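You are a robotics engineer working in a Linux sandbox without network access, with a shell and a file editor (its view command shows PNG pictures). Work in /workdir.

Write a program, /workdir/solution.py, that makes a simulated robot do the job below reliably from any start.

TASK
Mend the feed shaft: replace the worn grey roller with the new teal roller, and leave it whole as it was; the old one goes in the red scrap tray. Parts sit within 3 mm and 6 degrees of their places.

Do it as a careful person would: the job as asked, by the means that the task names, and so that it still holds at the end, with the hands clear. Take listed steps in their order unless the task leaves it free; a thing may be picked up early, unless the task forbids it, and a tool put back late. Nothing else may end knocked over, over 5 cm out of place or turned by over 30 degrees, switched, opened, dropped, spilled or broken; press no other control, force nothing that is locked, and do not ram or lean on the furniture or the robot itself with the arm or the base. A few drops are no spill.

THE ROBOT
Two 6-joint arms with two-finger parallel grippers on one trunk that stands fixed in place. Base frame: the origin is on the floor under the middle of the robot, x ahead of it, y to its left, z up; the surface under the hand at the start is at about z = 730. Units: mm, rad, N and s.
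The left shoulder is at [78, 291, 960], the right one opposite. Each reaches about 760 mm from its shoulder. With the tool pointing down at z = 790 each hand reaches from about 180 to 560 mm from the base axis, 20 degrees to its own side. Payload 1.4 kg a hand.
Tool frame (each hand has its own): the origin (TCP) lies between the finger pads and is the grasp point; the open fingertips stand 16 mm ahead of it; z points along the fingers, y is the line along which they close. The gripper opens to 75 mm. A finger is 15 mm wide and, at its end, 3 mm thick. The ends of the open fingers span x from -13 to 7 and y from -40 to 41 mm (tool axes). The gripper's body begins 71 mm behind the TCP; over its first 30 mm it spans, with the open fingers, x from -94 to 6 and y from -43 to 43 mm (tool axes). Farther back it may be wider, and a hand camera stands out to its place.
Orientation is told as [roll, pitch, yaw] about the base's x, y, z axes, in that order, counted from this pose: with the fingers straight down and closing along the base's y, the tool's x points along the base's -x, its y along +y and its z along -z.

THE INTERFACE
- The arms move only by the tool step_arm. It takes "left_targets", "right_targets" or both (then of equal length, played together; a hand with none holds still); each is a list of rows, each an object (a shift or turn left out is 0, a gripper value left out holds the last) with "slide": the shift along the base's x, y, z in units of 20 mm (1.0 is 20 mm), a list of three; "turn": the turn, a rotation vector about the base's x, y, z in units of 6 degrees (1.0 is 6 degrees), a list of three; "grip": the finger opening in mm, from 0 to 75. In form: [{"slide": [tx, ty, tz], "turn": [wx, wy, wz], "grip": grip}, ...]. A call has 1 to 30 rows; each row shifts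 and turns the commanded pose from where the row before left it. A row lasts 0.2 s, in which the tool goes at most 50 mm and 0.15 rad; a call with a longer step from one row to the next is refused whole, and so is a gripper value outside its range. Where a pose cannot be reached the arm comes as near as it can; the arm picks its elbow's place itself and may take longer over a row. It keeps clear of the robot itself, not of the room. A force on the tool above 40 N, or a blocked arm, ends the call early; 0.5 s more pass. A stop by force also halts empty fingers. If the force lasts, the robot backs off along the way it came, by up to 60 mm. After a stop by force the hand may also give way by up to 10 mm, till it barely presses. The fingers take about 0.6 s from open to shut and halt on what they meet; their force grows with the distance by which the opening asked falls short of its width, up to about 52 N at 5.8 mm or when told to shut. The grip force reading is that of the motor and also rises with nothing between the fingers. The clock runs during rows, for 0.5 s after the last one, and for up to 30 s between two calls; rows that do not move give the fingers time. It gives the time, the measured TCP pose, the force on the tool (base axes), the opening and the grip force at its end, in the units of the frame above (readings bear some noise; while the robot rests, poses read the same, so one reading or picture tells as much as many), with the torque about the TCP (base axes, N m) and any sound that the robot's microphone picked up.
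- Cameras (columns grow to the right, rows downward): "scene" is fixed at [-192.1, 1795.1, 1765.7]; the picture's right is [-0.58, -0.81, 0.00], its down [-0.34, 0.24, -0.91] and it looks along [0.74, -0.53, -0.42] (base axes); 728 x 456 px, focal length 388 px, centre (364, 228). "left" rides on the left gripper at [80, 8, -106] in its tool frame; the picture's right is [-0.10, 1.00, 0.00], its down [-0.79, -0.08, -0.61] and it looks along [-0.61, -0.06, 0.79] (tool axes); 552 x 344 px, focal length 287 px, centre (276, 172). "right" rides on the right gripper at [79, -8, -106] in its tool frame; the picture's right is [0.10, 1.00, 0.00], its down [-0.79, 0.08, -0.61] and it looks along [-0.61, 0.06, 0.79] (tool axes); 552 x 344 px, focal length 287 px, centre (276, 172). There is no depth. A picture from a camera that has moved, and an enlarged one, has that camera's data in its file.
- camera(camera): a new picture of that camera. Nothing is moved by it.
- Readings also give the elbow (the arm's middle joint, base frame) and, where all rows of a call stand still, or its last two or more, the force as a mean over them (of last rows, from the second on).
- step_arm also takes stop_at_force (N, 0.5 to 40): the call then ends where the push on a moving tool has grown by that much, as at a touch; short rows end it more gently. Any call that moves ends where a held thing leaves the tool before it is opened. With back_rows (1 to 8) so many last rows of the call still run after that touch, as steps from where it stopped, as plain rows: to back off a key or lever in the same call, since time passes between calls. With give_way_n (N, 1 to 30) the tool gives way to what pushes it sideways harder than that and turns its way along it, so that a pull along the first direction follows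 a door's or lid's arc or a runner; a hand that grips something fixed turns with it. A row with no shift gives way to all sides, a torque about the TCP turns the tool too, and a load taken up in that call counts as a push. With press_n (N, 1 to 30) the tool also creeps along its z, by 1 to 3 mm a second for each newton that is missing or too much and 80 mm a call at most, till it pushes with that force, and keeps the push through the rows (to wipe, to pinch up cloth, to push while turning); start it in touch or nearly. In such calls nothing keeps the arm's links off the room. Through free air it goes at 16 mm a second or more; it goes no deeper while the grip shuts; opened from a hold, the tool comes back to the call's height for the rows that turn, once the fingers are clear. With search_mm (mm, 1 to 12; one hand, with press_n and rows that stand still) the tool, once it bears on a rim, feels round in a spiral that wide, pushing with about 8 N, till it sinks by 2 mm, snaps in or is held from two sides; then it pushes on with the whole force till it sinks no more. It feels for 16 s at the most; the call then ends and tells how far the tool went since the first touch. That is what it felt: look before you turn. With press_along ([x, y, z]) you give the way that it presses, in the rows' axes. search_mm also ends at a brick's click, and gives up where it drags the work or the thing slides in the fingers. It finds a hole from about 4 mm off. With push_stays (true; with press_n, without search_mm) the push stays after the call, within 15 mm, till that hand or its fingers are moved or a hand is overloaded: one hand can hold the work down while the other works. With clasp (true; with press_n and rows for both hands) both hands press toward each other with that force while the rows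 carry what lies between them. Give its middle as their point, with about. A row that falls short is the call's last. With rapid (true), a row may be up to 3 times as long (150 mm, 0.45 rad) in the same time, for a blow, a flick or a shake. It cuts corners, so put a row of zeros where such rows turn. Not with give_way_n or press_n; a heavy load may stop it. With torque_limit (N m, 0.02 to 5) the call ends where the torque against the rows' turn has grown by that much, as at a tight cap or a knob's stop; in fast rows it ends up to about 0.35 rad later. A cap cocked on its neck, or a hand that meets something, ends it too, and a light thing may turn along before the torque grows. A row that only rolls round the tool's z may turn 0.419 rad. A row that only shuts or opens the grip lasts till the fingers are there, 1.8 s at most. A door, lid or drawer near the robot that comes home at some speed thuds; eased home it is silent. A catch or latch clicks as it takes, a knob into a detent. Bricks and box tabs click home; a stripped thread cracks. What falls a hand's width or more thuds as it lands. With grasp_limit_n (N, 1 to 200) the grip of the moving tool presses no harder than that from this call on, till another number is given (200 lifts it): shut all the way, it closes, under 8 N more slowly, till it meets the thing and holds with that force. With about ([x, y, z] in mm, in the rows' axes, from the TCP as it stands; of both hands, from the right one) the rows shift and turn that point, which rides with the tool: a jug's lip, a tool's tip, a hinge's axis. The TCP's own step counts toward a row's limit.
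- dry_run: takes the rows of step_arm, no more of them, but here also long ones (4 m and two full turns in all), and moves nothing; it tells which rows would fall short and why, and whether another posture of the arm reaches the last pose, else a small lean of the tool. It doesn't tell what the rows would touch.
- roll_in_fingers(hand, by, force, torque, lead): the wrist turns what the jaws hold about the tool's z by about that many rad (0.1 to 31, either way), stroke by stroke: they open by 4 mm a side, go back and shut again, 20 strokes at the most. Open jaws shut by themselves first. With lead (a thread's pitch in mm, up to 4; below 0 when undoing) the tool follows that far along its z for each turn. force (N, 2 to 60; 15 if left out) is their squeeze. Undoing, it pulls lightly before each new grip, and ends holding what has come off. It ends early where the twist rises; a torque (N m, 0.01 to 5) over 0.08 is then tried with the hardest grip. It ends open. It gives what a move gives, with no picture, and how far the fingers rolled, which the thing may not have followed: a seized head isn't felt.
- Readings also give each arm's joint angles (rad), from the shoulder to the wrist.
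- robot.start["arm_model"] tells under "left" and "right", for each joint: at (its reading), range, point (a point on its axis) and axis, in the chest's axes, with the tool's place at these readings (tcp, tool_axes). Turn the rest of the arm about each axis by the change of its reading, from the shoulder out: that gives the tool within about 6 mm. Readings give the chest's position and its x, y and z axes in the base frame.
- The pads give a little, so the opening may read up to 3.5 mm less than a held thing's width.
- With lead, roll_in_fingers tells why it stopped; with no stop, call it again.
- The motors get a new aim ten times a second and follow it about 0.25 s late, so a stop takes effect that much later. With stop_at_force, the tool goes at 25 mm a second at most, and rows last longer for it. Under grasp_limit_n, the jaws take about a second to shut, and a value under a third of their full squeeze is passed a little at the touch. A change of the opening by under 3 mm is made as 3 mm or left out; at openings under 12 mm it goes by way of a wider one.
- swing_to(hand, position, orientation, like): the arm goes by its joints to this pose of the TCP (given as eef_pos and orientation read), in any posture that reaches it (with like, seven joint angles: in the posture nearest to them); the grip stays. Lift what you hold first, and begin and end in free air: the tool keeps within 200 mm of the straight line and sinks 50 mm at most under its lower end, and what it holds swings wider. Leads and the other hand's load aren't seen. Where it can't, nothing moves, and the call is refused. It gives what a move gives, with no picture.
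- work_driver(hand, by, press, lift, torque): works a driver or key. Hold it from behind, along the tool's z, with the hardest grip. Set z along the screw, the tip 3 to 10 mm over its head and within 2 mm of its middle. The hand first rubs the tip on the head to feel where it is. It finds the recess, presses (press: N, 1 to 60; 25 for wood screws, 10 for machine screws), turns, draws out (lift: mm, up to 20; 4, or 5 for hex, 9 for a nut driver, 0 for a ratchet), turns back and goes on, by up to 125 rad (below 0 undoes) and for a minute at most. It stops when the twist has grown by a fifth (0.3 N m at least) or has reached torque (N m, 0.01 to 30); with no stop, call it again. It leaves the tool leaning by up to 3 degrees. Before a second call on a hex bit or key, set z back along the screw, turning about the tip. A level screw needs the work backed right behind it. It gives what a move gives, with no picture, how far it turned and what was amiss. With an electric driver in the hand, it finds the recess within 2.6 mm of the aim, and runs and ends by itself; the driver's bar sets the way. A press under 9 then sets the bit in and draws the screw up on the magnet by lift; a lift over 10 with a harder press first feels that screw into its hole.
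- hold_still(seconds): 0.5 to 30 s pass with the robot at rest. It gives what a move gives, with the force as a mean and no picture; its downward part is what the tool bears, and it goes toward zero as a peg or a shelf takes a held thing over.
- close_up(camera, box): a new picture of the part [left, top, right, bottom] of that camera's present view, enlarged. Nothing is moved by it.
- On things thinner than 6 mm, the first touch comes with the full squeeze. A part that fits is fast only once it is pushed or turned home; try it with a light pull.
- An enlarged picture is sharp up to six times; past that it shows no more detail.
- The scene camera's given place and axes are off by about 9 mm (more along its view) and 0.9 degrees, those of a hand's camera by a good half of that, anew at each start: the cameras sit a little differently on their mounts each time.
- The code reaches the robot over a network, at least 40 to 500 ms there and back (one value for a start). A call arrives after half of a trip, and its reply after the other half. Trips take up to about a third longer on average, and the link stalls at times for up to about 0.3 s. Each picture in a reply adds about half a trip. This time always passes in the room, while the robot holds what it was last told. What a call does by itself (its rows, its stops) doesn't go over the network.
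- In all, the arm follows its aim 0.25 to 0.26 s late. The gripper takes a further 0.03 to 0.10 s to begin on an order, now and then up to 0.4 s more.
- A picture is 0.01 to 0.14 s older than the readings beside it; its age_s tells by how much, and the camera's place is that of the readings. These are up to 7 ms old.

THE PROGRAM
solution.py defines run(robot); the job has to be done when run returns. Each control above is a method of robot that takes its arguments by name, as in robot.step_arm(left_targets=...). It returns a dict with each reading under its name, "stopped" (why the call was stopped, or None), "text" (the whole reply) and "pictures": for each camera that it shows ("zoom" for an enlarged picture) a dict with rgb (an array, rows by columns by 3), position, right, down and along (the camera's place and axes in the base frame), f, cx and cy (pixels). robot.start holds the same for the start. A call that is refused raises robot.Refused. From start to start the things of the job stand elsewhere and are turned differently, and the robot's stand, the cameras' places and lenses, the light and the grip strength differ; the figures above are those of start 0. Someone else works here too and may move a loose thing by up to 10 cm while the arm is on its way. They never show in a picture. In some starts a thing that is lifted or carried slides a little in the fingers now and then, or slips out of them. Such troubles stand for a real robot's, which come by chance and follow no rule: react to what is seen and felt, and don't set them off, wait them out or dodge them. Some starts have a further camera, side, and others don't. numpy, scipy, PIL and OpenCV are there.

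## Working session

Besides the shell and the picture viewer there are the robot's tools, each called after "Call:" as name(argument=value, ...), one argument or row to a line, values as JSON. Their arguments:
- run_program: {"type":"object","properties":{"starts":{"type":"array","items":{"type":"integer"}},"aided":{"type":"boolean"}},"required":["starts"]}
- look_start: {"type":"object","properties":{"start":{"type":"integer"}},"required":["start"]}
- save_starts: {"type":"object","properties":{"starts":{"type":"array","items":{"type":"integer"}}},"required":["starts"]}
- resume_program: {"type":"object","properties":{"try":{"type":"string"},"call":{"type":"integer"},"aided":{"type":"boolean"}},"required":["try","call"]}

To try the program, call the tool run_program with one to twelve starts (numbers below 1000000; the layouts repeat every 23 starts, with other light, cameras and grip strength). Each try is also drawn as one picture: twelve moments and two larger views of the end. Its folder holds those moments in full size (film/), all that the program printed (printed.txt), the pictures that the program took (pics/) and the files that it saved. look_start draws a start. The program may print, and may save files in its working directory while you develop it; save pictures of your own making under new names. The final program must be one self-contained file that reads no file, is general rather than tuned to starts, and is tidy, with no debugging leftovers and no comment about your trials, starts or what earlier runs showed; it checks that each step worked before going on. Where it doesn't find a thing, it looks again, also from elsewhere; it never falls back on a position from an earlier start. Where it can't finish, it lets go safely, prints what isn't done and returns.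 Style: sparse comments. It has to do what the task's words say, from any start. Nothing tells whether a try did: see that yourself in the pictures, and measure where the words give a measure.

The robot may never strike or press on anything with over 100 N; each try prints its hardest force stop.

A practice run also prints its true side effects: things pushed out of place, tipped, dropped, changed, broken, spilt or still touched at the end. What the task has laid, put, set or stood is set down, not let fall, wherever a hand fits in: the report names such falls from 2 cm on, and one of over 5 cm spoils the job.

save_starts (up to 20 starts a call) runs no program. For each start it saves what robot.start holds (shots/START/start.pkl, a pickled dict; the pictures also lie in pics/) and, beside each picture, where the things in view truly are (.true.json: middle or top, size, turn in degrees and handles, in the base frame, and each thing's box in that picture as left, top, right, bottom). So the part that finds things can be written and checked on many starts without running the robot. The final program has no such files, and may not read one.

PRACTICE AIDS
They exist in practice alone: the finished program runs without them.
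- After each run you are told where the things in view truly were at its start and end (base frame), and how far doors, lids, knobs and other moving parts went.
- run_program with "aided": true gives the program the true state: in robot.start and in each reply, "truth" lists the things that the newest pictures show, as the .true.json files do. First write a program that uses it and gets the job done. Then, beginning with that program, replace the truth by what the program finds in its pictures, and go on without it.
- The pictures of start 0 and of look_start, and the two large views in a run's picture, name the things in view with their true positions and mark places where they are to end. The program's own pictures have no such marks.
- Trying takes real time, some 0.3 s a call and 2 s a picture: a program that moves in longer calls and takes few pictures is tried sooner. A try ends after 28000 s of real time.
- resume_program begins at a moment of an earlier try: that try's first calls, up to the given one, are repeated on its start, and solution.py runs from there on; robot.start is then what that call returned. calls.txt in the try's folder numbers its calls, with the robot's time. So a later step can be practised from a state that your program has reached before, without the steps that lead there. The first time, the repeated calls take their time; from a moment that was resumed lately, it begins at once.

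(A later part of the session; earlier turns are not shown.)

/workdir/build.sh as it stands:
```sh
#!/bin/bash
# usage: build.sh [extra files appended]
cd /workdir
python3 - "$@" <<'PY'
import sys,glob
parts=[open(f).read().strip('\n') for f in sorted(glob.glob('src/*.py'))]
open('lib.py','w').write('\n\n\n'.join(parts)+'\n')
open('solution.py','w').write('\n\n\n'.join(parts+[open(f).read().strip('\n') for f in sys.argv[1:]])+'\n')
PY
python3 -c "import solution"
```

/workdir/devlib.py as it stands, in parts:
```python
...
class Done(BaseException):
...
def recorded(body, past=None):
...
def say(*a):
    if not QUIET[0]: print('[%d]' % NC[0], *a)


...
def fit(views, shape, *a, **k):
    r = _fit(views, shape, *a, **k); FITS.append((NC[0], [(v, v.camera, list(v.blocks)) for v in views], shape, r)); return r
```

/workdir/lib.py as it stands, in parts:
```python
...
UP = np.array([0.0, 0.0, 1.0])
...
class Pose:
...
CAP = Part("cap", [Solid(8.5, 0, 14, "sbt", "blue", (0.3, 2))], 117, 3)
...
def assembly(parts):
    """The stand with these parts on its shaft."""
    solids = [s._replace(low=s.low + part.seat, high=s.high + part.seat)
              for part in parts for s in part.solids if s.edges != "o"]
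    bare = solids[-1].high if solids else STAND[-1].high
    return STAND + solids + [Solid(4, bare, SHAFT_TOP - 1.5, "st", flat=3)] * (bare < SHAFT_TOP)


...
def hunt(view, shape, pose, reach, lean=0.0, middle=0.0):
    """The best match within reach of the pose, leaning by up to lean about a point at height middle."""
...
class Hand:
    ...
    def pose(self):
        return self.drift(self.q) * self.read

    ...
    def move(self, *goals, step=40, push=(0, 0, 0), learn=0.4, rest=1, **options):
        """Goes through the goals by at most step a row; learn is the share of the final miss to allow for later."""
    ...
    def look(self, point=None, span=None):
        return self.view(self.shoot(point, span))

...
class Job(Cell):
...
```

```bash
cd /workdir && cat src/f_job.py devlib.py exp.py rp.py /tmp/tr.py /tmp/rd.py
```

```text
OPENING = 20  # how much wider than a part the fingers open


class Job(Cell):
    def see_load(self, hand):
        """Measures how the load sits in the fingers, where it may have slid or swung."""
        part, tool = hand.load, hand.pose
        view = hand.look((tool * hand.held)(UP * part.length / 2), 80)
        found = fit([view], part.solids, hunt(view, part.solids, tool * hand.held, 3), (2, 2, 0.04, 0.03))
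        if found.quality < 0.7:
            shifts = grid((20, 1), (0.7, 0.7), (20, 1)) @ tool.R.T
            for turn in rad(np.arange(-30, 31, 6)):
                pose = tool * Pose(TIP / 2, spin([0, turn, 0])) * Pose(-TIP / 2) * hand.held
                pose += shifts[match(view, part.solids, pose, shifts).argmax()]
                other = fit([view], part.solids, pose, (3, 3, 0.06, 0.03))
                if other.quality > found.quality + 0.05 and colour_share(view, part.solids, other.pose)[0] > 0.5:
                    found = other
        if found.quality > 0.55:
            hand.held = tool.inv * found.pose
        return found.quality > 0.55

    def sight(self, hand, part, place):
        """The pose of a loose part that should be near a place, or None."""
        view = hand.look(place(UP * part.length / 2), 100)
        found = track(view, part.solids, place, 22, (8, 1, 0.02, 0.1 if part.body.flat < part.body.radius else 0.002))
        return found

    def inspect(self, hand, part, point):
        """The pose of a part that lies near a point in any way, from two views."""
        views = []
        hand.other.withdraw()
        for turn in (-25, 25):
            pose = hand.viewpoint(point, 230, rad(turn))
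            if pose is None:
                return None
            hand.travel(pose)
            views.append(hand.look(point, 130))
        best = (0.45, None)
        for pose in poses_by_silhouette(views, part, point):
            found = fit(views, part.solids, pose, (4, 4, 0.2, 0.3))
            quality = np.mean([fit([view], part.solids, found.pose, (2, 2, 0.02, 0.02)).quality for view in views])
            best = max(best, (quality, found.pose), key=lambda item: item[0])
        return best[1]

    def pick(self, hand, part, grasp):
        hand.other.withdraw()
        hand.grip(grasp.width + OPENING)
        hand.travel(self.places[part] * grasp.tool + 45 * UP)
        place = self.sight(hand, part, self.places[part])
        if place is None:
            raise Trouble(f"the {part.name} isn't where it was")
        tool = place * grasp.tool
        hand.move(tool + 32 * UP, step=12)
        hand.approach(tool, 10 * UP)
        hand.close_on(part, place, grasp.width)
        del self.places[part]
        hand.move(tool + 40 * UP, step=12)
        self.see_load(hand)

    def lower(self, hand, place):
        """Lets go of the load once it stands on something near the place."""
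        if hand.touch_down(hand.carrying(place)) > 20:
            hand.move(hand.pose + 40 * UP, step=15)
            raise Trouble(f"something is in the way of the {hand.load.name}")
        self.places[hand.load] = Pose((hand.pose * hand.held).p, place.R)
        hand.grip(hand.gap + OPENING)
        hand.move(hand.pose + 48 * UP, step=15)

    def set_down(self, hand, place):
        part = hand.load
        hand.travel(hand.carrying(place) + 32 * UP)
        self.see_load(hand)
        hand.move(hand.carrying(place) + 12 * UP, step=5)
        self.lower(hand, place)
        found = self.sight(hand, part, self.places[part])
        if found is None:
            raise Trouble(f"the {part.name} doesn't stand where it was put")
        self.places[part] = found

    def parking(self, hand, part, held, gap):
        for spot in self.spots(part)[:150]:
            for place in self.turns(hand, spot, held):
                if self.fits(hand, place * held.inv, gap + OPENING, part):
                    return place
        raise Trouble(f"there is no room for the {part.name}")

    def hold_stand(self, hand):
        """Brings the shut fingertips onto the stand's foot and returns their pose."""
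        yaw = hand.yaw_to(self.stand.p)
        way, axes = heading(yaw), attitude(yaw, rad(55), rad(-90))
        tool = Pose(self.stand.p + (BASE_TOP + 2) * UP - 19 * way - 16 * axes[:, 2], axes)
        hand.grip(0)
        hand.travel(tool + (90 * UP - 60 * way))
        hand.approach(tool + 3 * UP, 8 * UP - 12 * way, 2)
        for force in (5, 15):
            hand.move(tool, push=-force * UP, step=5, learn=0)
        return tool

    def free_stand(self, hand, tool):
        way = heading(hand.yaw_to(self.stand.p))
        hand.move(tool + 3 * UP, step=5)
        hand.move(tool + (10 * UP - 15 * way), tool + (90 * UP - 90 * way))
        hand.grip(75)
        hand.withdraw()

    def pull_cap(self, hand, holding):
        tool = hand.pose
        for force in range(4, 56, 3):
            if force % 9 == 4 and hand.other.force[2] < 28:
                hand.other.move(holding, push=-(24 + force / 2) * UP, step=5, learn=0)
            hand.move(tool + force / 6 * UP, push=force * UP, step=3, learn=0, rest=2)
            if hand.pose.p[2] - tool.p[2] > 12:
                return
        raise Trouble("the cap doesn't come off")

    def take_off(self, part):
        """Lifts the topmost part off the shaft with the left hand."""
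        hand, grasp = next(self.shaft_grasps(part, [self.left]))
        hand.other.withdraw()
        hand.grip(grasp.width + OPENING)
        tool = self.seat(part) * grasp.tool
        hand.travel(tool - 50 * heading(facing(tool)))
        self.sight_stand(hand)
        holding = self.hold_stand(hand.other) if part is CAP else None
        if holding:
            self.sight_stand(hand)
        tool = self.seat(part) * grasp.tool
        hand.approach(tool, -12 * heading(facing(tool)))
        hand.close_on(part, self.seat(part), grasp.width)
        if holding:
            self.pull_cap(hand, holding)
        else:
            hand.slide(hand.carrying(self.seat(part, SHAFT_TOP + 12)))
        hand.move(hand.carrying(self.seat(part, SHAFT_TOP + 35)), step=10)
        self.stack.pop()
        if holding:
            self.free_stand(hand.other, holding)
        return hand

    def sight_tray(self, hand):
        hand.travel(hand.viewpoint(self.tray, 380))
        tray = self.tray_in([hand.look()], self.tray)
        if tray is None:
            raise Trouble("the tray isn't where it was")
        self.tray = tray

    def scrap(self, hand):
        self.sight_tray(hand)
        self.see_load(hand)
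        for place in self.turns(hand, self.tray, hand.held):
            if self.fits(hand, hand.carrying(place), hand.gap + OPENING, WORN, mapped=False):
                hand.travel(hand.carrying(place) + 50 * UP)
                hand.move(hand.carrying(place) + 34 * UP, step=5)
                self.lower(hand, place)
                return self.sight_tray(hand)
        raise Trouble("the tray is out of reach")

    def relay(self, part):
        """Sets a part down where a hand can take it in a way that suits the shaft."""
        source = self.places[part]
        firsts = [(hand, grasp) for pitch in (36, 45, 25, 52) for hand in self.hands for grasp in grasps(part, rad(pitch))]
        firsts = [(hand, grasp) for hand, grasp in firsts
                  if self.fits(hand, source * grasp.tool, grasp.width + OPENING, part, mapped=False)]
        firsts.sort(key=lambda first: self.strain(first[0], source * first[1].tool) + first[1].skew)
        seconds = list(self.shaft_grasps(part, self.hands))[:4]
        for spot in self.spots(part)[:150:2]:
            options = []
            for (rank, (hand, grasp)), (taker, hold) in product(enumerate(firsts[:12]), seconds):
                for place in self.turns(hand, spot, grasp.tool.inv):
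                    cost = max(self.strain(hand, place * grasp.tool), self.strain(taker, place * hold.tool))
                    options.append((cost + 0.03 * rank, hand, grasp, taker, hold, place))
            for _, hand, grasp, taker, hold, place in sorted(options, key=lambda option: option[0])[:15]:
                if all(self.fits(h, place * g.tool, g.width + OPENING, part) for h, g in ((hand, grasp), (taker, hold))):
                    self.pick(hand, part, grasp)
                    return self.set_down(hand, place)
        raise Trouble(f"the {part.name} can't be brought to the shaft")

    def fetch(self, part):
        """Picks a part up in a way that suits the shaft."""
        for _ in range(3):
            for hand, grasp in self.shaft_grasps(part, self.hands if part is NEW else [self.left]):
                tool = self.places[part] * grasp.tool
                if self.strain(hand, tool) < rad(62) and self.fits(hand, tool, grasp.width + OPENING, part, False):
                    self.pick(hand, part, grasp)
                    return hand
            self.relay(part)
        raise Trouble(f"the {part.name} can't be brought to the shaft")

    def gauge(self, hand):
        """The load's pose in the stand's frame, as both cameras see it."""
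        part, place = hand.load, hand.pose * hand.held
        hull = ConvexHull(place(np.vstack([section(part.body)[0][::10] + z * UP for z in (0, part.length)]))).equations
        views = [hand.look(place.p - 20 * UP, 150), hand.other.look(self.stand(75 * UP), 175)]
        for view in views:
            view.blocks.append(hull)
            shape = assembly(self.stack)
            found = fit([view], shape, hunt(view, shape, self.stand, 6), (2, 1, 0.004, 0.002), prior=self.stand)
            if found.quality < 0.3:
                raise Trouble("the shaft isn't where it was")
            view.blocks.pop()
            view.camera = self.stand * found.pose.inv * view.camera
        start = hunt(views[0], part.solids, place, 5)
        found = fit(views, part.solids, start, (2, 2, 0.04, 0.03), (8, 6, 4, 3, 2.5), prior=place)
        hand.held = hand.pose.inv * found.pose
        return self.stand.inv * found.pose

    def put_on(self, hand):
        part = hand.load
        tools = [hand.carrying(self.seat(part, height)) for height in (SHAFT_TOP + 20, SHAFT_TOP, part.seat)]
        hand.travel(tools[0])
        hand.other.grip(75)
        hand.other.travel(self.lookout(hand, tools, hand.gap + OPENING))
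        self.sight_stand(hand.other)
        self.see_load(hand)
        self.thread(hand)
        if part is CAP:
            self.press_cap(hand)
        elif self.gauge(hand).p[2] > part.seat + 2:
            hand.slide(hand.carrying(self.seat(part)) + UP)
        self.stack.append(part)
        hand.grip(hand.gap + OPENING)
        hand.move(hand.pose + (3 * UP - 50 * heading(facing(hand.pose))), step=15)
        self.sight_stand(hand)

    def align(self, hand, turn):
        part = hand.load
        hand.move(hand.carrying(self.seat(part, SHAFT_TOP + 9) * upright(0 * UP, turn)), step=5)
        self.gauge(hand)
        for _ in range(4):
            hand.approach(hand.carrying(self.seat(part, SHAFT_TOP + 4) * upright(0 * UP, turn)), 8 * UP, tries=1)
            off = self.gauge(hand)
            if norm(off.p[:2]) < 1.3 and norm(off.axis[:2]) < 0.03:
                return

    def thread(self, hand):
        """Brings the load's bore over the shaft's tip and feels it on."""
        part = hand.load
        for turn in (0, 0, 9, -9, 18, -18) if part.keyed else (0, 0, 0):
            self.align(hand, rad(turn))
            hand.feel_down(search_mm=3.5)
            if self.gauge(hand).p[2] < SHAFT_TOP - 3:
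                return
        raise Trouble(f"the {part.name} doesn't go onto the shaft")

    def press_cap(self, hand):
        tool = hand.pose
        for force in range(5, 50, 4):
            hand.move(tool - force / 12 * UP, push=-force * UP, step=3, learn=0, rest=2)
            self.gauge(hand)
            if hand.heard or hand.force[2] > 33:
                break
        hand.move(hand.pose, step=3, learn=0)
        self.gauge(hand)
import pickle, time
np.set_printoptions(precision=2, suppress=True, linewidth=200)


def overlay(view, shape, pose, s=1, reach=2.5):
    im = cv2.resize((255 * (view.rgb[..., ::-1] / 255.) ** .7).astype('u1'), None, fx=s, fy=s, interpolation=cv2.INTER_CUBIC)
    P, T, _ = seen_edges(view, shape, pose, 3 * view.grain(pose.p))
    if len(P):
        q, n, w = view.edges(pose(P), T @ pose.R.T, reach); u = view.project(pose(P)); e = ((u - q) * n).sum(1)
        for a, b, c in zip(u, e, w):
            cv2.circle(im, tuple(np.round((a + .5) * s - .5).astype(int).tolist()), 1 if s > 1 else 0, (0, 255, 0) if abs(b) < 1 and c > .3 else (0, 0, 255), -1)
    return im


def sheet(ims, out, cols=3):
    h = max(i.shape[0] for i in ims); w = max(i.shape[1] for i in ims)
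    M = np.zeros(((len(ims) + cols - 1) // cols * h, cols * w, 3), 'u1')
    for k, i in enumerate(ims):
        M[k // cols * h:k // cols * h + i.shape[0], k % cols * w:k % cols * w + i.shape[1]] = i
    cv2.imwrite(out, M)


def ps(p):
    return '%s tilt %s yaw %.1f' % (p.p, np.degrees(p.axis[:2]), np.degrees(p.yaw))


NC = [0]


class Done(BaseException):
    pass


class Spy:
    """Records every reply; with past=(run folder, n) first plays back n recorded replies."""
    def __init__(s, robot, past=None):
        s.robot, s.log, s.past = robot, [], []
        s.Refused = getattr(robot, 'Refused', KeyError)
        if past:
            old = pickle.load(open('/workdir/' + past[0] + '/rec.pkl', 'rb'))
            s.past = old[1:past[1] + 1]; s.start = s.thaw(old[0][2]); s.log.append(old[0]); QUIET[0] = robot is not None
        else:
            s.start = robot.start; s.log.append(('start', {}, s.freeze(s.start)))
        s.last = s.start; NC[0] = 0

    def freeze(s, r):
        return dict(r, pictures={k: dict(p, rgb=cv2.imencode('.png', p['rgb'])[1].tobytes()) for k, p in r.get('pictures', {}).items()})

    def thaw(s, r):
        return dict(r, pictures={k: dict(p, rgb=cv2.imdecode(np.frombuffer(p['rgb'], 'u1'), 1)) for k, p in r.get('pictures', {}).items()})

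    def save(s):
        pickle.dump(s.log, open('rec.pkl', 'wb'))

    def __getattr__(s, name):
        def call(**kw):
            while s.past and name in ('camera', 'close_up') and s.past[0][0] == 'step_arm':
                s.log.append(s.past.pop(0)); NC[0] += 1; print('  (replay skips a move)')
            if s.past and name == 'step_arm' and s.past[0][0] != name:
                print('  (replay drops a move)'); return s.moved
            if s.past:
                item = s.past.pop(0); assert item[0] == name, (NC[0], item[0], name)
                r = s.thaw(item[2])
                if not s.past: QUIET[0] = False; print('==== live from', NC[0] + 1)
            elif s.robot is None:
                raise Done()
            else:
                r = getattr(s.robot, name)(**kw); item = (name, kw, s.freeze(r))
            s.log.append(item); NC[0] += 1; s.last = r
            if name == 'step_arm': s.moved = r
            ex = [l for l in r['text'].split('\n') if l and not l.startswith(('left_', 'right_', 'time_s', 'chest', 'left joints', 'right joints', 'head pan'))]
            if name not in ('camera', 'close_up') and (ex or r['stopped']) and not QUIET[0]: print('  !', NC[0], str(r['stopped'])[:18] if 'as was asked' in str(r['stopped']) else str(ex)[:300], [e for e in ex if 'heard' in e] if r['stopped'] else '')
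            return r
        return call


def recorded(body, past=None):
    def run(robot):
        spy = Spy(robot, past)
        try:
            body(spy)
        except (Done, Trouble) as e:
            import traceback; say('END', repr(e), [f.name for f in traceback.extract_tb(e.__traceback__) if f.name != 'wrapped'][2:])
        finally:
            spy.save()
    return run


QUIET = [False]


def say(*a):
    if not QUIET[0]: print('[%d]' % NC[0], *a)


def truth(robot, *names):
    return [(t['name'][-9:], t.get('centre'), t.get('yaw'), t.get('tilt')) for t in robot.last.get('truth', []) if any(n in t['name'] for n in names)]




def show(x):
    if isinstance(x, Pose): return '<' + ps(x) + '>'
    if isinstance(x, Hand): return x.side[0].upper()
    if isinstance(x, Part): return x.name.split()[-2 if 'roller' in x.name else -1]
    if isinstance(x, Grasp): return 'G(yaw %.0f pitch %.0f)' % (np.degrees(facing(x.tool)), np.degrees(np.arccos(-x.tool.axis[2])))
    if isinstance(x, (View, list, tuple)): return type(x).__name__
    return str(x)


FITS = []


def trace(cls, *names, enter=False):
    for name in names:
        def wrapped(s, *a, _f=getattr(cls, name), _n=name, **k):
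            if enter: say(_n, *map(show, a))
            n = len(FITS); r = _f(s, *a, **k)
            h = next((x for x in (s,) + a if isinstance(x, Hand)), None)
            if not enter: say('  ', _n, show(r), 'q', np.array([f[3].quality for f in FITS[n:]][-4:]), *(['F', h.force.round(0), 'gap', h.gap] if h else []))
            return r
        setattr(cls, name, wrapped)


_fit = fit


def fit(views, shape, *a, **k):
    r = _fit(views, shape, *a, **k); FITS.append((NC[0], [(v, v.camera, list(v.blocks)) for v in views], shape, r)); return r
trace(Job, 'pick', 'set_down', 'take_off', 'scrap', 'relay', 'put_on', enter=True)
trace(Job, 'see_load', 'sight', 'inspect', 'sight_stand', 'gauge', 'pull_cap', 'hold_stand', 'sight_tray')
trace(Hand, 'touch_down', 'close_on', 'slide')


def body(robot):
    c = Job(robot)
    c.survey(); say(ps(c.stand), c.places[NEW].p, c.tray)
    c.places[NEW] = c.inspect(c.right, NEW, c.places[NEW](15 * UP))
    while c.stack:
        part = c.stack[-1]
        hand = c.take_off(part)
        if part is WORN: c.scrap(hand)
        else: c.set_down(hand, c.parking(hand, part, hand.held, hand.gap))
    for part in (NEW, SPACER, FEED, GEAR, CAP):
        c.put_on(c.fetch(part))


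run = recorded(body, ('runs/030_start0', 161))
"""rp.py RUN [-s] call[:k] ... : replays RUN offline (with its own solution.py, or -c current) and draws fits made at those calls."""
import sys,io,contextlib,re,pickle,os
def replay(run,n=10**6,current=False,quiet=True):
    G={}
    src=open('/workdir/solution.py' if current else run+'/solution.py').read()
    exec(src,G)
    spy=G['Spy'](None,(run,n))
    with contextlib.redirect_stdout(io.StringIO() if quiet else sys.stdout):
        try: G['body'](spy)
        except G['Done']: pass
        except Exception as e: print('EXC',repr(e),file=sys.stderr)
    return G
def draw(G,calls,out='v/a.png',cols=3,scale=1):
    ims=[]
    for c in calls:
        c,_,k=c.partition(':'); fs=[f for f in G['FITS'] if f[0]==int(c)]
        if k=='b': fs=[max(fs,key=lambda f:f[3].quality)]
        elif k: fs=[fs[int(x)] for x in k.split(',')]
        for n,vs,shape,r in fs:
            for v,cam,blocks in vs:
                v.camera,v.blocks=cam,blocks
                im=G['overlay'](v,shape,r.pose,scale); G['cv2'].putText(im,'%d q%.2f'%(n,r.quality),(3,14),0,.5,(0,255,255)); ims.append(im)
            print(n,G['ps'](r.pose),'q %.2f share %.2f'%(r.quality,r.share))
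    G['sheet'](ims,out,min(cols,len(ims)))
if __name__=='__main__':
    a=sys.argv[1:]; cur='-c' in a; verbose='-v' in a; a=[x for x in a if x[0]!='-']
    G=replay(a[0],max([int(x.split(':')[0]) for x in a[1:]] or [10**6]),cur,not verbose)
    if a[1:]: draw(G,a[1:])
import pickle,sys,numpy as np
log=pickle.load(open(sys.argv[1]+'/rec.pkl','rb'))
last={}
for i,(n,kw,r) in enumerate(log):
    for t in r.get('truth',[]):
        if 'centre' not in t or not any(w in t['name'] for w in sys.argv[2:]): continue
        v=(t['centre'],t['yaw'],t['tilt'])
        if last.get(t['name'])!=v: print(i,n,t['name'][-12:],*v); last[t['name']]=v
import pickle,sys,numpy as np
np.set_printoptions(precision=1,suppress=True,linewidth=200)
log=pickle.load(open(sys.argv[1]+'/rec.pkl','rb'))
side=sys.argv[4] if len(sys.argv)>4 else 'left'
for i in range(int(sys.argv[2]),int(sys.argv[3])+1):
    n,kw,r=log[i]
    if n!='step_arm': print(i,n); continue
    rows=kw.get(side+'_targets',[])
    sl=sum((np.array(x.get('slide',[0,0,0.])) for x in rows),np.zeros(3))*20; tu=sum((np.array(x.get('turn',[0,0,0.])) for x in rows),np.zeros(3))*6
    print(i,len(rows),'cmd',sl,tu,'pos',np.array(r[side+'_eef_pos']),np.degrees(r[side+'_orientation']),'F',np.array(r[side+'_ft_force']),r[side+'_wrist_torque'],'gap',r[side+'_finger_gap'],r[side+'_finger_force'],r['stopped'] or '')
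```

```bash
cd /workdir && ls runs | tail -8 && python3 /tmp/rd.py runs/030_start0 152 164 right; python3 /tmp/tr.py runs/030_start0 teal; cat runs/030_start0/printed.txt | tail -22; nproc
```

```text
024_start0
025_start0
026_start0
027_start0
028_start0
029_start0
030_start0
031_start0
152 0 cmd [0. 0. 0.] [0. 0. 0.] pos [ 258.3 -343.8  961.6] [ 0.  -9.2 -1.1] F [-1.5 -0.1  0.1] [-0.01, 0.01, -0.01] gap 75.0 0.0 
153 3 cmd [0. 0. 0.] [0. 0. 0.] pos [ 258.3 -343.8  961.7] [ 0.  -9.2 -1.1] F [-0.6 -0.6 -0.7] [0.0, 0.03, -0.05] gap 48.0 0.1 
154 17 cmd [ 167.6  200.1 -152.2] [ 17.6 -23.7  69.2] pos [ 426.9 -145.   811.6] [  0.9 -36.5  69. ] F [-0.5 -0.1  2. ] [-0.04, 0.06, -0.02] gap 48.0 0.0 
155 close_up
156 3 cmd [ -0.3   5.9 -14.5] [-2.   1.1  0.1] pos [ 424.5 -138.5  796.6] [  1.5 -34.8  69.4] F [-1.  -0.6  1.9] [0.02, 0.07, -0.01] gap 48.0 0.1 
157 2 cmd [  0.9   0.4 -22.3] [-0.2 -0.1 -0.2] pos [ 425.4 -136.3  774. ] [  1.4 -34.9  69.5] F [-0.7 -0.5  1.9] [0.0, 0.05, 0.01] gap 48.0 0.0 
158 4 cmd [  0.    0.  -10.1] [-0. -0.  0.] pos [ 426.2 -137.2  762.8] [  1.5 -34.8  69.3] F [-1.7  0.7  1.2] [0.04, 0.06, 0.01] gap 48.0 0.0 
159 3 cmd [0. 0. 0.] [0. 0. 0.] pos [ 426.5 -136.9  763. ] [  1.6 -34.8  68.8] F [-1.3 -0.2  0.4] [0.03, -0.02, 0.0] gap 27.5 51.8 
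160 5 cmd [-0.1 -0.3 41.3] [-0.3 -0.1 -0.1] pos [ 426.4 -138.3  802.2] [  1.3 -34.3  68.9] F [ 1.6  0.4 -1.6] [0.01, -0.02, 0.02] gap 27.5 51.5 
161 close_up
162 13 cmd [ 73.8 233.2  96.4] [  0.5  -1.6 -19.5] pos [ 431.6 -121.   918.9] [  0.9 -34.9  67.9] F [-0.5  0.1  0. ] [-0.03, 0.02, 0.03] gap 0.0 40.1 stopped in row 4 (right hand): the held thing left the tool; the commanded pose is now the measured one
0 start  teal roller [428.0, -133.0, 754.0] -110.0 0
159 step_arm  teal roller [427.0, -133.0, 754.0] -111.0 0
160 step_arm  teal roller [427.0, -135.0, 792.0] -111.0 1
162 step_arm  teal roller [395.0, -129.0, 753.0] -79.0 90
[121] set_down L <[461.93   2.12 730.  ] tilt [0. 0.] yaw 148.8>
[123]    see_load True q [0.75] F [-2.  2.  2.] gap 13.4
  ! 125 stopped in row 7 ( []
[125]    touch_down 2.2426450524841357 q [] F [ 1.  0. -0.] gap 13.4
[128]    sight <[462.59   2.77 732.59] tilt [-0.21  0.04] yaw 148.8> q [0.84] F [ 0. -0. -1.] gap 33.4
[128] take_off grey
[131]    sight_stand View q [0.87] F [ 0. -1.  2.] gap 56.5
[138]    close_on None q [] F [ 1. -1.  1.] gap 34.7
[140]    slide None q [] F [ 0. -1. -3.] gap 34.7
[141] scrap L
[143]    sight_tray None q [] F [4. 1. 1.] gap 34.7
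[144]    see_load True q [0.78] F [4. 1. 1.] gap 34.7
  ! 147 stopped in row 21  []
[147]    touch_down -1.711652995679401 q [] F [0. 1. 1.] gap 34.7
[151]    sight_tray None q [] F [-0.  0. -1.] gap 54.7
[151] pick R teal G(yaw -90 pitch 36)
[155]    sight <[ 421.32 -125.51  734.47] tilt [0.86 1.31] yaw 160.7> q [0.64] F [-0. -0.  2.] gap 48.0
[159]    close_on None q [] F [-1. -0.  0.] gap 27.5
[161]    see_load True q [0.31 0.37 0.26 0.39] F [ 2.  0. -2.] gap 27.5
[161] put_on R
  ! 162 ['heard: thud', 'stopped in row 4 (right hand): the held thing left the tool; the commanded pose is now the measured one'] ['heard: thud']
[162] END Trouble('the new teal roller slipped out of the right hand') ['put_on', 'travel', 'move', 'play']
2Traceback (most recent call last):
  File "/tmp/rd.py", line 6, in <module>
    n,kw,r=log[i]
           ~~~^^^
IndexError: list index out of range
```

View /workdir/start0/pics/000_left.png

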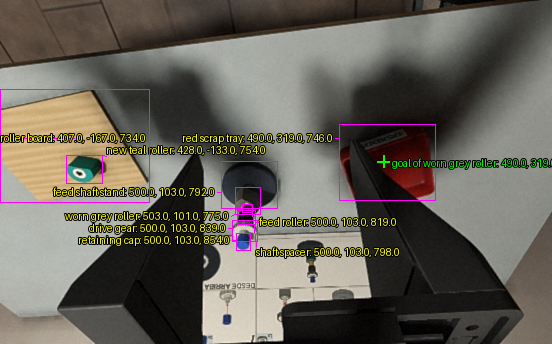

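```bash
cd /workdir && cp exp_main.py exp.py && tail -3 exp.py && ./build.sh devlib.py exp.py
```

```text
run = recorded(body, ('runs/025_start0', 85))
```

Call:
run_program(
  starts=[1],
  aided=true,
)

```text
start 1: the program ran to its end; ended at 0 s after 0 calls; force stops 0; side effects: none; picture: runs/032_start1/film.png
truly, at the start (base frame, mm): feed shaft stand middle [480.0, 20.0, 792.0], turned -81.0 degrees; new teal roller middle [491.0, -262.0, 754.0], turned -4.0 degrees; drive gear middle [480.0, 20.0, 839.0], turned -81.0 degrees; retaining cap middle [480.0, 20.0, 854.0], turned -81.0 degrees; worn grey roller middle [484.0, 20.0, 775.0], turned -81.0 degrees; scrap top [521.0, 194.0, 734.0], turned -125.0 degrees; red scrap tray middle [521.0, 194.0, 746.0], turned -125.0 degrees; roller board middle [546.0, -271.0, 734.0], turned -97.0 degrees
truly, at the end (base frame, mm): feed shaft stand middle [480.0, 20.0, 792.0], turned -81.0 degrees; new teal roller middle [491.0, -262.0, 754.0], turned -4.0 degrees; drive gear middle [480.0, 20.0, 839.0], turned -81.0 degrees; retaining cap middle [480.0, 20.0, 854.0], turned -81.0 degrees; worn grey roller middle [484.0, 20.0, 775.0], turned -81.0 degrees; scrap top [521.0, 194.0, 734.0], turned -125.0 degrees; red scrap tray middle [521.0, 194.0, 746.0], turned -125.0 degrees; roller board middle [546.0, -271.0, 734.0], turned -97.0 degrees
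  (replay drops a move)
  (replay drops a move)
  (replay drops a move)
```

```bash
cd /workdir && sed -i "s/^run = recorded.*/run = recorded(body)/" exp_main.py && cp exp_main.py exp.py && ./build.sh devlib.py exp.py
```

```text
(no output)
```

Call:
run_program(
  starts=[1],
  aided=true,
)

```text
start 1: the program ran to its end; ended at 593 s after 369 calls; force stops 0; side effects: fs cap is still touched; picture: runs/033_start1/film.png
truly, at the start (base frame, mm): feed shaft stand middle [480.0, 20.0, 792.0], turned -81.0 degrees; new teal roller middle [491.0, -262.0, 754.0], turned -4.0 degrees; drive gear middle [480.0, 20.0, 839.0], turned -81.0 degrees; retaining cap middle [480.0, 20.0, 854.0], turned -81.0 degrees; worn grey roller middle [484.0, 20.0, 775.0], turned -81.0 degrees; scrap top [521.0, 194.0, 734.0], turned -125.0 degrees; red scrap tray middle [521.0, 194.0, 746.0], turned -125.0 degrees; roller board middle [546.0, -271.0, 734.0], turned -97.0 degrees
truly, at the end (base frame, mm): feed shaft stand middle [482.0, 21.0, 792.0], turned -79.0 degrees; bronze bush middle [482.0, 21.0, 755.0], turned -79.0 degrees; new teal roller middle [486.0, 21.0, 775.0], turned -82.0 degrees; shaft spacer middle [482.0, 21.0, 798.0], turned -82.0 degrees; feed roller middle [482.0, 21.0, 819.0], turned -82.0 degrees; drive gear middle [482.0, 20.0, 839.0], turned -83.0 degrees; retaining cap middle [483.0, 21.0, 854.0], turned -82.0 degrees; worn grey roller middle [520.0, 200.0, 749.0], turned -10.0 degrees; scrap top [522.0, 194.0, 734.0], turned -125.0 degrees; red scrap tray middle [522.0, 194.0, 746.0], turned -125.0 degrees; roller board middle [546.0, -271.0, 734.0], turned -97.0 degrees; feed shaft leaflet middle [779.0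, 92.0, 863.0], turned -97.0 degrees
]    see_load True q [0.73] F [ 0.  0. -2.] gap 32.3
[292] put_on L
[296]    sight_stand View q [0.81] F [0. 0. 2.] gap 74.9
[297]    see_load True q [0.74] F [-0. -0.  1.] gap 32.3
[300]    gauge <[ -0.1   -1.49 131.85] tilt [1.21 1.  ] yaw 0.3> q [0.83 0.83 0.7 ] F [ 0. -1.  1.] gap 32.3
[304]    gauge <[  0.54   0.94 128.38] tilt [ 0.5  -0.29] yaw -0.2> q [0.8  0.85 0.72] F [ 1. -1.  2.] gap 32.3
  ! 305 ['the left tool went since the first touch: [0.4, -0.1, -0.5]'] 
[307]    gauge <[ -0.12   0.19 102.16] tilt [-0.09  0.6 ] yaw -0.8> q [0.72 0.84 0.56] F [-7.  4.  8.] gap 32.0
[309]    gauge <[  0.03   0.17 102.11] tilt [-1.02  0.65] yaw -0.8> q [0.74 0.84 0.61] F [-7.  4.  8.] gap 32.0
[312]    sight_stand View q [0.78] F [ 4. -1. -1.] gap 51.8
[312] pick L cap G(yaw -230 pitch 30)
[316]    sight <[386.24 -15.63 735.25] tilt [-0.25 -0.41] yaw -114.0> q [0.76] F [-0. -0.  2.] gap 37.1
[322]    close_on None q [] F [ 1. -2.  2.] gap 15.7
[324]    see_load True q [0.97] F [ 1. -1. -2.] gap 15.7
[324] put_on L
[328]    sight_stand View q [0.82] F [0. 1. 1.] gap 74.9
[329]    see_load True q [0.95] F [0. 0. 0.] gap 15.7
[332]    gauge <[ -1.31   2.65 130.41] tilt [3.06 1.82] yaw 0.4> q [0.85 0.77 0.88] F [-0. -0.  1.] gap 15.7
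[336]    gauge <[ -0.93  -1.21 130.79] tilt [2.4  1.24] yaw 0.0> q [0.82 0.79 0.9 ] F [-1. -1.  2.] gap 15.7
[340]    gauge <[ -0.26   0.27 127.99] tilt [1.8  1.05] yaw -0.4> q [0.86 0.81 0.84] F [-0.  0.  1.] gap 15.7
[344]    gauge <[ -1.11  -1.25 126.41] tilt [2.04 1.22] yaw -0.3> q [0.85 0.78 0.8 ] F [0. 0. 1.] gap 15.7
[348]    gauge <[  1.37  -0.   128.56] tilt [ 0.23 -0.21] yaw -0.5> q [0.84 0.79 0.6 ] F [ 0. -1.  2.] gap 15.7
  ! 349 ['the left tool went since the first touch: [0.3, -0.1, -0.3]'] 
[351]    gauge <[ -0.07  -0.02 118.73] tilt [ 1.05 -0.15] yaw 0.1> q [0.88 0.8  0.77] F [-6.  5.  6.] gap 15.7
[354]    gauge <[ -0.19  -0.12 117.89] tilt [2.21 0.65] yaw 0.0> q [0.85 0.81 0.73] F [-2.  3. 13.] gap 15.7
[357]    gauge <[ -0.16  -0.19 117.74] tilt [2.44 1.39] yaw 0.0> q [0.86 0.81 0.72] F [-4.  4. 16.] gap 15.7
[360]    gauge <[ -0.28  -0.34 116.47] tilt [2.62 1.05] yaw -0.1> q [0.88 0.83 0.54] F [-1.  4. 22.] gap 15.7
[363]    gauge <[ -0.29  -0.26 117.31] tilt [2.07 1.08] yaw -0.0> q [0.87 0.8  0.68] F [-3.  6. 26.] gap 15.7
[366]    gauge <[ -0.55  -0.48 115.36] tilt [0.56 0.11] yaw -0.1> q [0.34 0.82 0.69] F [-2.  4. 26.] gap 15.7
[369] END Trouble("the shaft isn't where it was") ['put_on', 'press_cap', 'gauge']
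```

```bash
cd /workdir && cat runs/033_start1/printed.txt | cut -c1-170 | head -120; python3 /tmp/rd.py runs/033_start1 345 368 left | grep -v close_up | cut -c1-200
```

```text
[36] [469.95  22.04 730.  ] tilt [0. 0.] yaw -169.9 [ 482.29 -262.29  739.  ] [509.61 198.49 734.  ]
[40]    inspect <[ 484.32 -263.08  737.95] tilt [-5.74  1.  ] yaw -90.6> q [0.6  0.33 0.35 0.38] F [-0. -0.  2.] gap 74.9
[40] take_off cap
[44]    sight_stand View q [0.87] F [ 0. -0.  1.] gap 37.1
[52]    hold_stand <[444.19   1.1  759.16] tilt [36.94 28.95] yaw -51.9> q [] F [-0. -1. 12.] gap 0.0
[53]    sight_stand View q [0.85] F [-0.  0.  1.] gap 37.1
[58]    close_on None q [] F [-0.  1.  2.] gap 15.7
  ! 66 ['heard: pop'] 
[66]    pull_cap None q [] F [ 4. -3.  0.] gap 15.7
[71] set_down L <[385.42 -14.54 730.  ] tilt [0. 0.] yaw -114.0>
[73]    see_load True q [0.79] F [-1. -0.  2.] gap 15.7
  ! 75 stopped in row 3 ( []
  ! 76 stopped in row 7 ( []
  ! 77 stopped in row 5 ( []
[77]    touch_down 3.9755304487262038 q [] F [-3.  3.  1.] gap 15.7
[80]    sight <[388.45 -15.11 734.55] tilt [ 0.05 -0.45] yaw -114.0> q [0.63] F [ 0. -0. -2.] gap 35.5
[80] take_off gear
[83]    sight_stand View q [0.81] F [-1.  0.  2.] gap 53.8
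[88]    close_on None q [] F [ 2. -1.  2.] gap 32.3
[90]    slide None q [] F [ 3. -1. -1.] gap 32.3
[91] set_down L <[387.18  60.61 730.  ] tilt [0. 0.] yaw -166.1>
[93]    see_load True q [0.75] F [0. 0. 1.] gap 32.3
  ! 95 stopped in row 9 ( []
[95]    touch_down 0.4636774294406223 q [] F [-0.  1.  0.] gap 32.3
[98]    sight <[388.77  59.65 731.13] tilt [ 0.16 -0.13] yaw -166.1> q [0.8] F [-0. -0. -3.] gap 52.2
[98] take_off feed
[101]    sight_stand View q [0.77] F [-4.  2.  0.] gap 44.2
[106]    close_on None q [] F [ 3. -2.  4.] gap 22.1
[108]    slide None q [] F [ 1. -0. -2.] gap 22.1
[109] set_down L <[424.04 107.97 730.  ] tilt [0. 0.] yaw -172.7>
[111]    see_load True q [0.84] F [-0.  0.  1.] gap 22.1
  ! 113 stopped in row 9 ( []
[113]    touch_down 0.5496341983606499 q [] F [-2.  0.  3.] gap 22.1
[116]    sight <[423.87 106.34 730.77] tilt [ 0.41 -0.4 ] yaw -172.7> q [0.89] F [-0.  1. -2.] gap 42.2
[116] take_off spacer
[119]    sight_stand View q [0.84] F [-4.  2.  0.] gap 35.2
[126]    close_on None q [] F [-2.  2.  1.] gap 13.4
[128]    slide None q [] F [-0. -0. -3.] gap 13.4
[129] set_down L <[411.9  -72.25 730.  ] tilt [0. 0.] yaw -161.7>
[131]    see_load True q [0.79] F [-3.  2.  1.] gap 13.4
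  ! 133 stopped in row 5 ( []
  ! 134 stopped in row 6 ( []
[134]    touch_down 1.93792309454102 q [] F [ 2. -3.  1.] gap 13.4
[137]    sight <[414.04 -74.22 732.91] tilt [-0.17  0.  ] yaw -161.7> q [0.95] F [ 0.  0. -1.] gap 33.3
[137] take_off grey
[140]    sight_stand View q [0.79] F [-1. -0.  2.] gap 48.3
[145]    close_on None q [] F [-2.  1.  2.] gap 28.2
[147]    slide None q [] F [ 1. -0. -2.] gap 28.2
[148] scrap L
[150]    sight_tray None q [] F [ 1. -1. -1.] gap 28.2
[151]    see_load True q [0.53 0.34 0.4  0.41] F [ 1. -1. -1.] gap 28.2
  ! 154 stopped in row 21  []
[154]    touch_down -1.4774818695090062 q [] F [-1.  0.  1.] gap 27.8
[158]    sight_tray None q [] F [ 4. -0.  1.] gap 48.0
[158] relay teal
[158] pick R teal G(yaw -202 pitch 25)
[162]    sight <[ 485.32 -261.19  735.87] tilt [-0.3   1.45] yaw -91.8> q [0.69] F [-0.  1.  2.] gap 55.7
[166]    close_on None q [] F [-4.  1.  1.] gap 34.9
[168]    see_load True q [0.35 0.29 0.3  0.19] F [-0.  0. -1.] gap 34.9
[168] set_down R <[469.44 -98.33 730.  ] tilt [0. 0.] yaw -146.8>
[170]    see_load True q [0.33 0.3  0.2  0.25] F [-2. -1.  1.] gap 34.9
  ! 172 stopped in row 8 ( []
[172]    touch_down 0.5233629007790341 q [] F [ 2.  2. -2.] gap 34.9
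[175]    sight <[469.21 -98.4  729.39] tilt [-0.33  0.18] yaw -148.6> q [0.72] F [-0. -0. -2.] gap 55.0
[175] pick R teal G(yaw -158 pitch 36)
[178]    sight <[468.11 -99.25 728.32] tilt [0.01 0.11] yaw -147.3> q [0.63] F [-3. -1.  2.] gap 55.0
[182]    close_on None q [] F [-1. -0.  0.] gap 34.9
[184]    see_load True q [0.41 0.25 0.36 0.39] F [ 0.  0. -3.] gap 34.9
[184] put_on R
[188]    sight_stand View q [0.94] F [-0.  0.  1.] gap 74.9
[189]    see_load True q [0.29 0.37 0.22 0.36] F [-0.  0. -0.] gap 34.9
[192]    gauge <[  4.65   2.4  130.26] tilt [-0.02  0.16] yaw 0.1> q [0.99 0.96 0.63] F [ 2.  3. -0.] gap 34.9
[196]    gauge <[  0.62   0.23 130.7 ] tilt [-0.62 -0.86] yaw -0.7> q [0.95 0.94 0.62] F [-1.  0.  2.] gap 34.9
  ! 197 ['the right tool went since the first touch: [0.1, 0.0, -47.3]'] 
[199]    gauge <[ 0.94  0.22 50.67] tilt [-2.88  0.17] yaw 0.5> q [0.86 0.97 0.7 ] F [-0.  1.  2.] gap 34.9
[201]    gauge <[ 1.01  0.24 50.64] tilt [-3.13  0.13] yaw 0.7> q [0.87 0.97 0.7 ] F [-0.  1.  2.] gap 34.9
  ! 203 stopped in row 3 ( []
  ! 205 stopped in row 3 ( []
  ! 207 stopped in row 3 ( []
  ! 209 stopped in row 5 ( []
[211]    slide None q [] F [0. 1. 2.] gap 34.9
[214]    sight_stand View q [0.73] F [ 3.  2. -1.] gap 54.7
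[214] pick L spacer G(yaw -230 pitch 30)
[218]    sight <[412.46 -73.96 732.14] tilt [-0.01 -0.21] yaw -161.7> q [0.96] F [-1. -0.  1.] gap 34.9
[222]    close_on None q [] F [-1.  1.  2.] gap 13.4
[224]    see_load True q [0.8] F [-0. -0. -2.] gap 13.4
[224] put_on L
[228]    sight_stand View q [0.78] F [ 0. -1.  1.] gap 74.9
[229]    see_load True q [0.76] F [-2.  1.  1.] gap 13.4
[232]    gauge <[ -1.28  -2.19 132.57] tilt [-0.79 -0.3 ] yaw 0.3> q [0.9  0.78 0.65] F [ 1. -0.  1.] gap 13.4
[236]    gauge <[  2.33  -0.3  126.33] tilt [-0.39 -0.16] yaw -0.0> q [0.96 0.74 0.62] F [ 2. -2.  0.] gap 13.4
[240]    gauge <[ -0.28   0.6  129.7 ] tilt [0.37 0.76] yaw 0.1> q [0.93 0.78 0.58] F [-1.  1.  0.] gap 13.4
  ! 241 ['the left tool went since the first touch: [0.3, 0.3, -61.8]', 'stopped in row 3 (left hand): it sank and bears again, or is held from two sides; the commanded p
[243]    gauge <[-0.59 -0.71 59.38] tilt [ 0.89 -0.07] yaw 0.0> q [0.8  0.76 0.55] F [-2.  2.  2.] gap 13.4
[245]    gauge <[-0.42 -1.09 55.43] tilt [ 0.73 -0.65] yaw 0.0> q [0.77 0.76 0.39] F [-2.  2.  2.] gap 13.4
[248]    sight_stand View q [0.83] F [ 3. -3. -2.] gap 33.3
[248] pick L feed G(yaw -230 pitch 30)
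[252]    sight <[424.03 106.57 730.83] tilt [ 0.37 -0.32] yaw -172.7> q [0.87] F [ 3. -2. -0.] gap 44.5
[258]    close_on None q [] F [-3.  2.  2.] gap 22.1
[260]    see_load True q [0.81] F [-2.  0. -0.] gap 22.1
[260] put_on L
[264]    sight_stand View q [0.81] F [1. 1. 1.] gap 74.9
[265]    see_load True q [0.78] F [1. 1. 1.] gap 22.1
[268]    gauge <[ -0.32  -0.73 133.29] tilt [ 0.53 -0.56] yaw -0.1> q [0.86 0.82 0.66] F [-0.  0.  1.] gap 22.1
[272]    gauge <[  0.23  -0.04 128.79] tilt [-0.07  0.7 ] yaw -0.2> q [0.86 0.81 0.67] F [ 0. -0.  1.] gap 22.1
  ! 273 ['the left tool went since the first touch: [0.3, 0.2, -45.9]', 'stopped in row 3 (left hand): it sank and bears again, or is held from two sides; the commanded p
[275]    gauge <[-0.15 -0.14 76.97] tilt [0.95 0.09] yaw -0.2> q [0.75 0.85 0.56] F [-0. -0.  2.] gap 22.1
[277]    gauge <[-0.28 -0.14 76.96] tilt [1.69 0.24] yaw -0.2> q [0.78 0.85 0.57] F [-0. -0.  2.] gap 22.1
[280]    sight_stand View q [0.81] F [ 3. -1. -0.] gap 42.2
[280] pick L gear G(yaw -230 pitch 30)
[284]    sight <[388.13  60.03 731.42] tilt [ 0.33 -0.  ] yaw -166.1> q [0.83] F [ 3. -2. -2.] gap 54.1
[290]    close_on None q [] F [-1.  1. -0.] gap 32.3
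[292]    see_load True q [0.73] F [ 0.  0. -2.] gap 32.3
[292] put_on L
[296]    sight_stand View q [0.81] F [0. 0. 2.] gap 74.9
[297]    see_load True q [0.74] F [-0. -0.  1.] gap 32.3
[300]    gauge <[ -0.1   -1.49 131.85] tilt [1.21 1.  ] yaw 0.3> q [0.83 0.83 0.7 ] F [ 0. -1.  1.] gap 32.3
[304]    gauge <[  0.54   0.94 128.38] tilt [ 0.5  -0.29] yaw -0.2> q [0.8  0.85 0.72] F [ 1. -1.  2.] gap 32.3
  ! 305 ['the left tool went since the first touch: [0.4, -0.1, -0.5]'] 
[307]    gauge <[ -0.12   0.19 102.16] tilt [-0.09  0.6 ] yaw -0.8> q [0.72 0.84 0.56] F [-7.  4.  8.] gap 32.0
345 1 cmd [-0.1 -0.3  9.1] [-1.5  1.7  0.1] pos [481.2  20.1 891.1] [ -8.2 -30.4 -40.3] F [-5.2  3.3 -1.6] [0.0, -0.08, 0.01] gap 15.7 60.1 
346 3 cmd [ 0. -0. -8.] [ 0. -0. -0.] pos [479.4  21.5 883.8] [ -8.3 -30.  -40.2] F [ 0.4 -0.6  1.8] [0.05, 0.0, -0.03] gap 15.7 60.3 
349 3 cmd [0. 0. 0.] [0. 0. 0.] pos [479.4  19.7 873.3] [ -8.9 -29.8 -39.4] F [-6.1  5.   5.6] [-0.02, -0.07, -0.03] gap 15.7 59.8 
352 6 cmd [-4.7  4.  -7.3] [1.2 1.3 0.1] pos [479.   19.9 871.2] [ -9.  -29.5 -39.4] F [-1.6  3.1 13.3] [0.06, 0.03, 0.01] gap 15.7 60.1 
355 5 cmd [-3.8  3.2 -5.7] [0.9 1.  0.1] pos [478.7  20.  870.2] [ -9.  -29.2 -39.4] F [-4.4  4.4 16.2] [0.01, -0.03, -0.04] gap 15.7 59.5 
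358 5 cmd [-3.9  3.3 -5.6] [0.9 1.  0.1] pos [478.7  20.4 868.7] [ -9.2 -29.  -39.4] F [-1.4  3.5 22.2] [0.03, 0.07, 0.0] gap 15.7 60.3 
361 5 cmd [-3.9  3.3 -5.4] [0.9 1.  0. ] pos [478.2  20.7 867.6] [ -9.6 -28.9 -39.2] F [-3.3  5.7 25.6] [-0.04, -0.02, 0.03] gap 15.7 60.2 
364 5 cmd [-4.2  3.5 -5.4] [1.  1.1 0.1] pos [476.2  21.8 864. ] [ -9.6 -28.6 -39.2] F [-2.   3.5 25.8] [0.03, 0.03, 0.04] gap 15.7 60.4 
367 5 cmd [-4.   3.4 -5.1] [0.9 1.  0. ] pos [475.4  22.5 860.8] [ -9.7 -28.  -39.2] F [-1.2  2.2 26.5] [0.0, -0.03, 0.04] gap 15.7 60.4 
```

View /workdir/runs/033_start1/film.png

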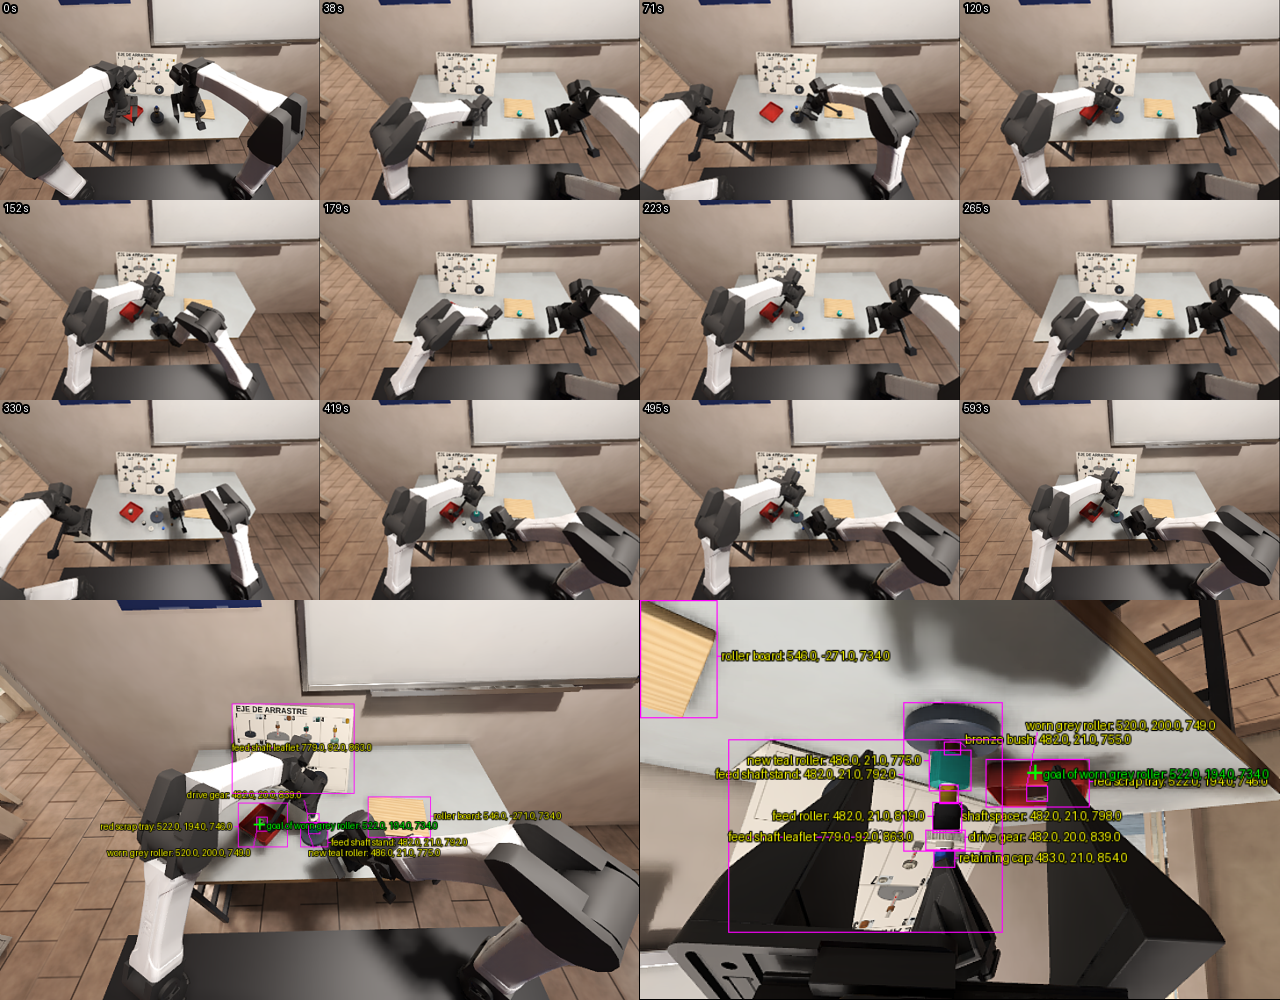

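```bash
cd /workdir && python3 - <<'E'
s=open('exp_main.py').read()
s=s.replace("def body(robot):",'''def cap_height(c, view):
    below = assembly(c.stack[:4])[:-1]
    stand = fit([view], below, hunt(view, below, c.stand, 6), (2, 1, 0.004, 0.002), prior=c.stand)
    seat = stand.pose * Pose(118 * UP)
    cap = fit([view], CAP.solids, seat, (0.3, 4, 0.01, 0.01), (8, 6, 4, 3))
    return np.round([(stand.pose.inv * cap.pose).p[2], stand.quality, cap.quality], 2)


def press_cap(c, hand):
    def tell(what):
        say(what, 'z %.1f' % hand.pose.p[2], hand.force, cap_height(c, hand.other.look(c.stand(100 * UP), 100)))
    tool = hand.pose
    tell('start')
    for force in (0, 5, 9, 13, 19):
        if force:
            hand.move(tool - force / 12 * UP, push=-force * UP, step=2, learn=0, rest=2); tell('push %d' % force)
        hand.move(tool + 1 * UP, step=2, learn=0, rest=2); tell('  relax')
        hand.move(tool + 4 * UP, push=2 * UP, step=2, learn=0, rest=2); tell('  pull')
    for force in (6, 10, 14, 18):
        hand.move(tool + 4 * UP, push=force * UP, step=2, learn=0, rest=2); tell('  pull %d' % force)
    raise Done()
Job.press_cap = press_cap


def body(robot):''').replace("recorded(body)","recorded(body, ('runs/033_start1', 351))")
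open('exp.py','w').write(s)
E
./build.sh devlib.py exp.py
```

```text
(no output)
```

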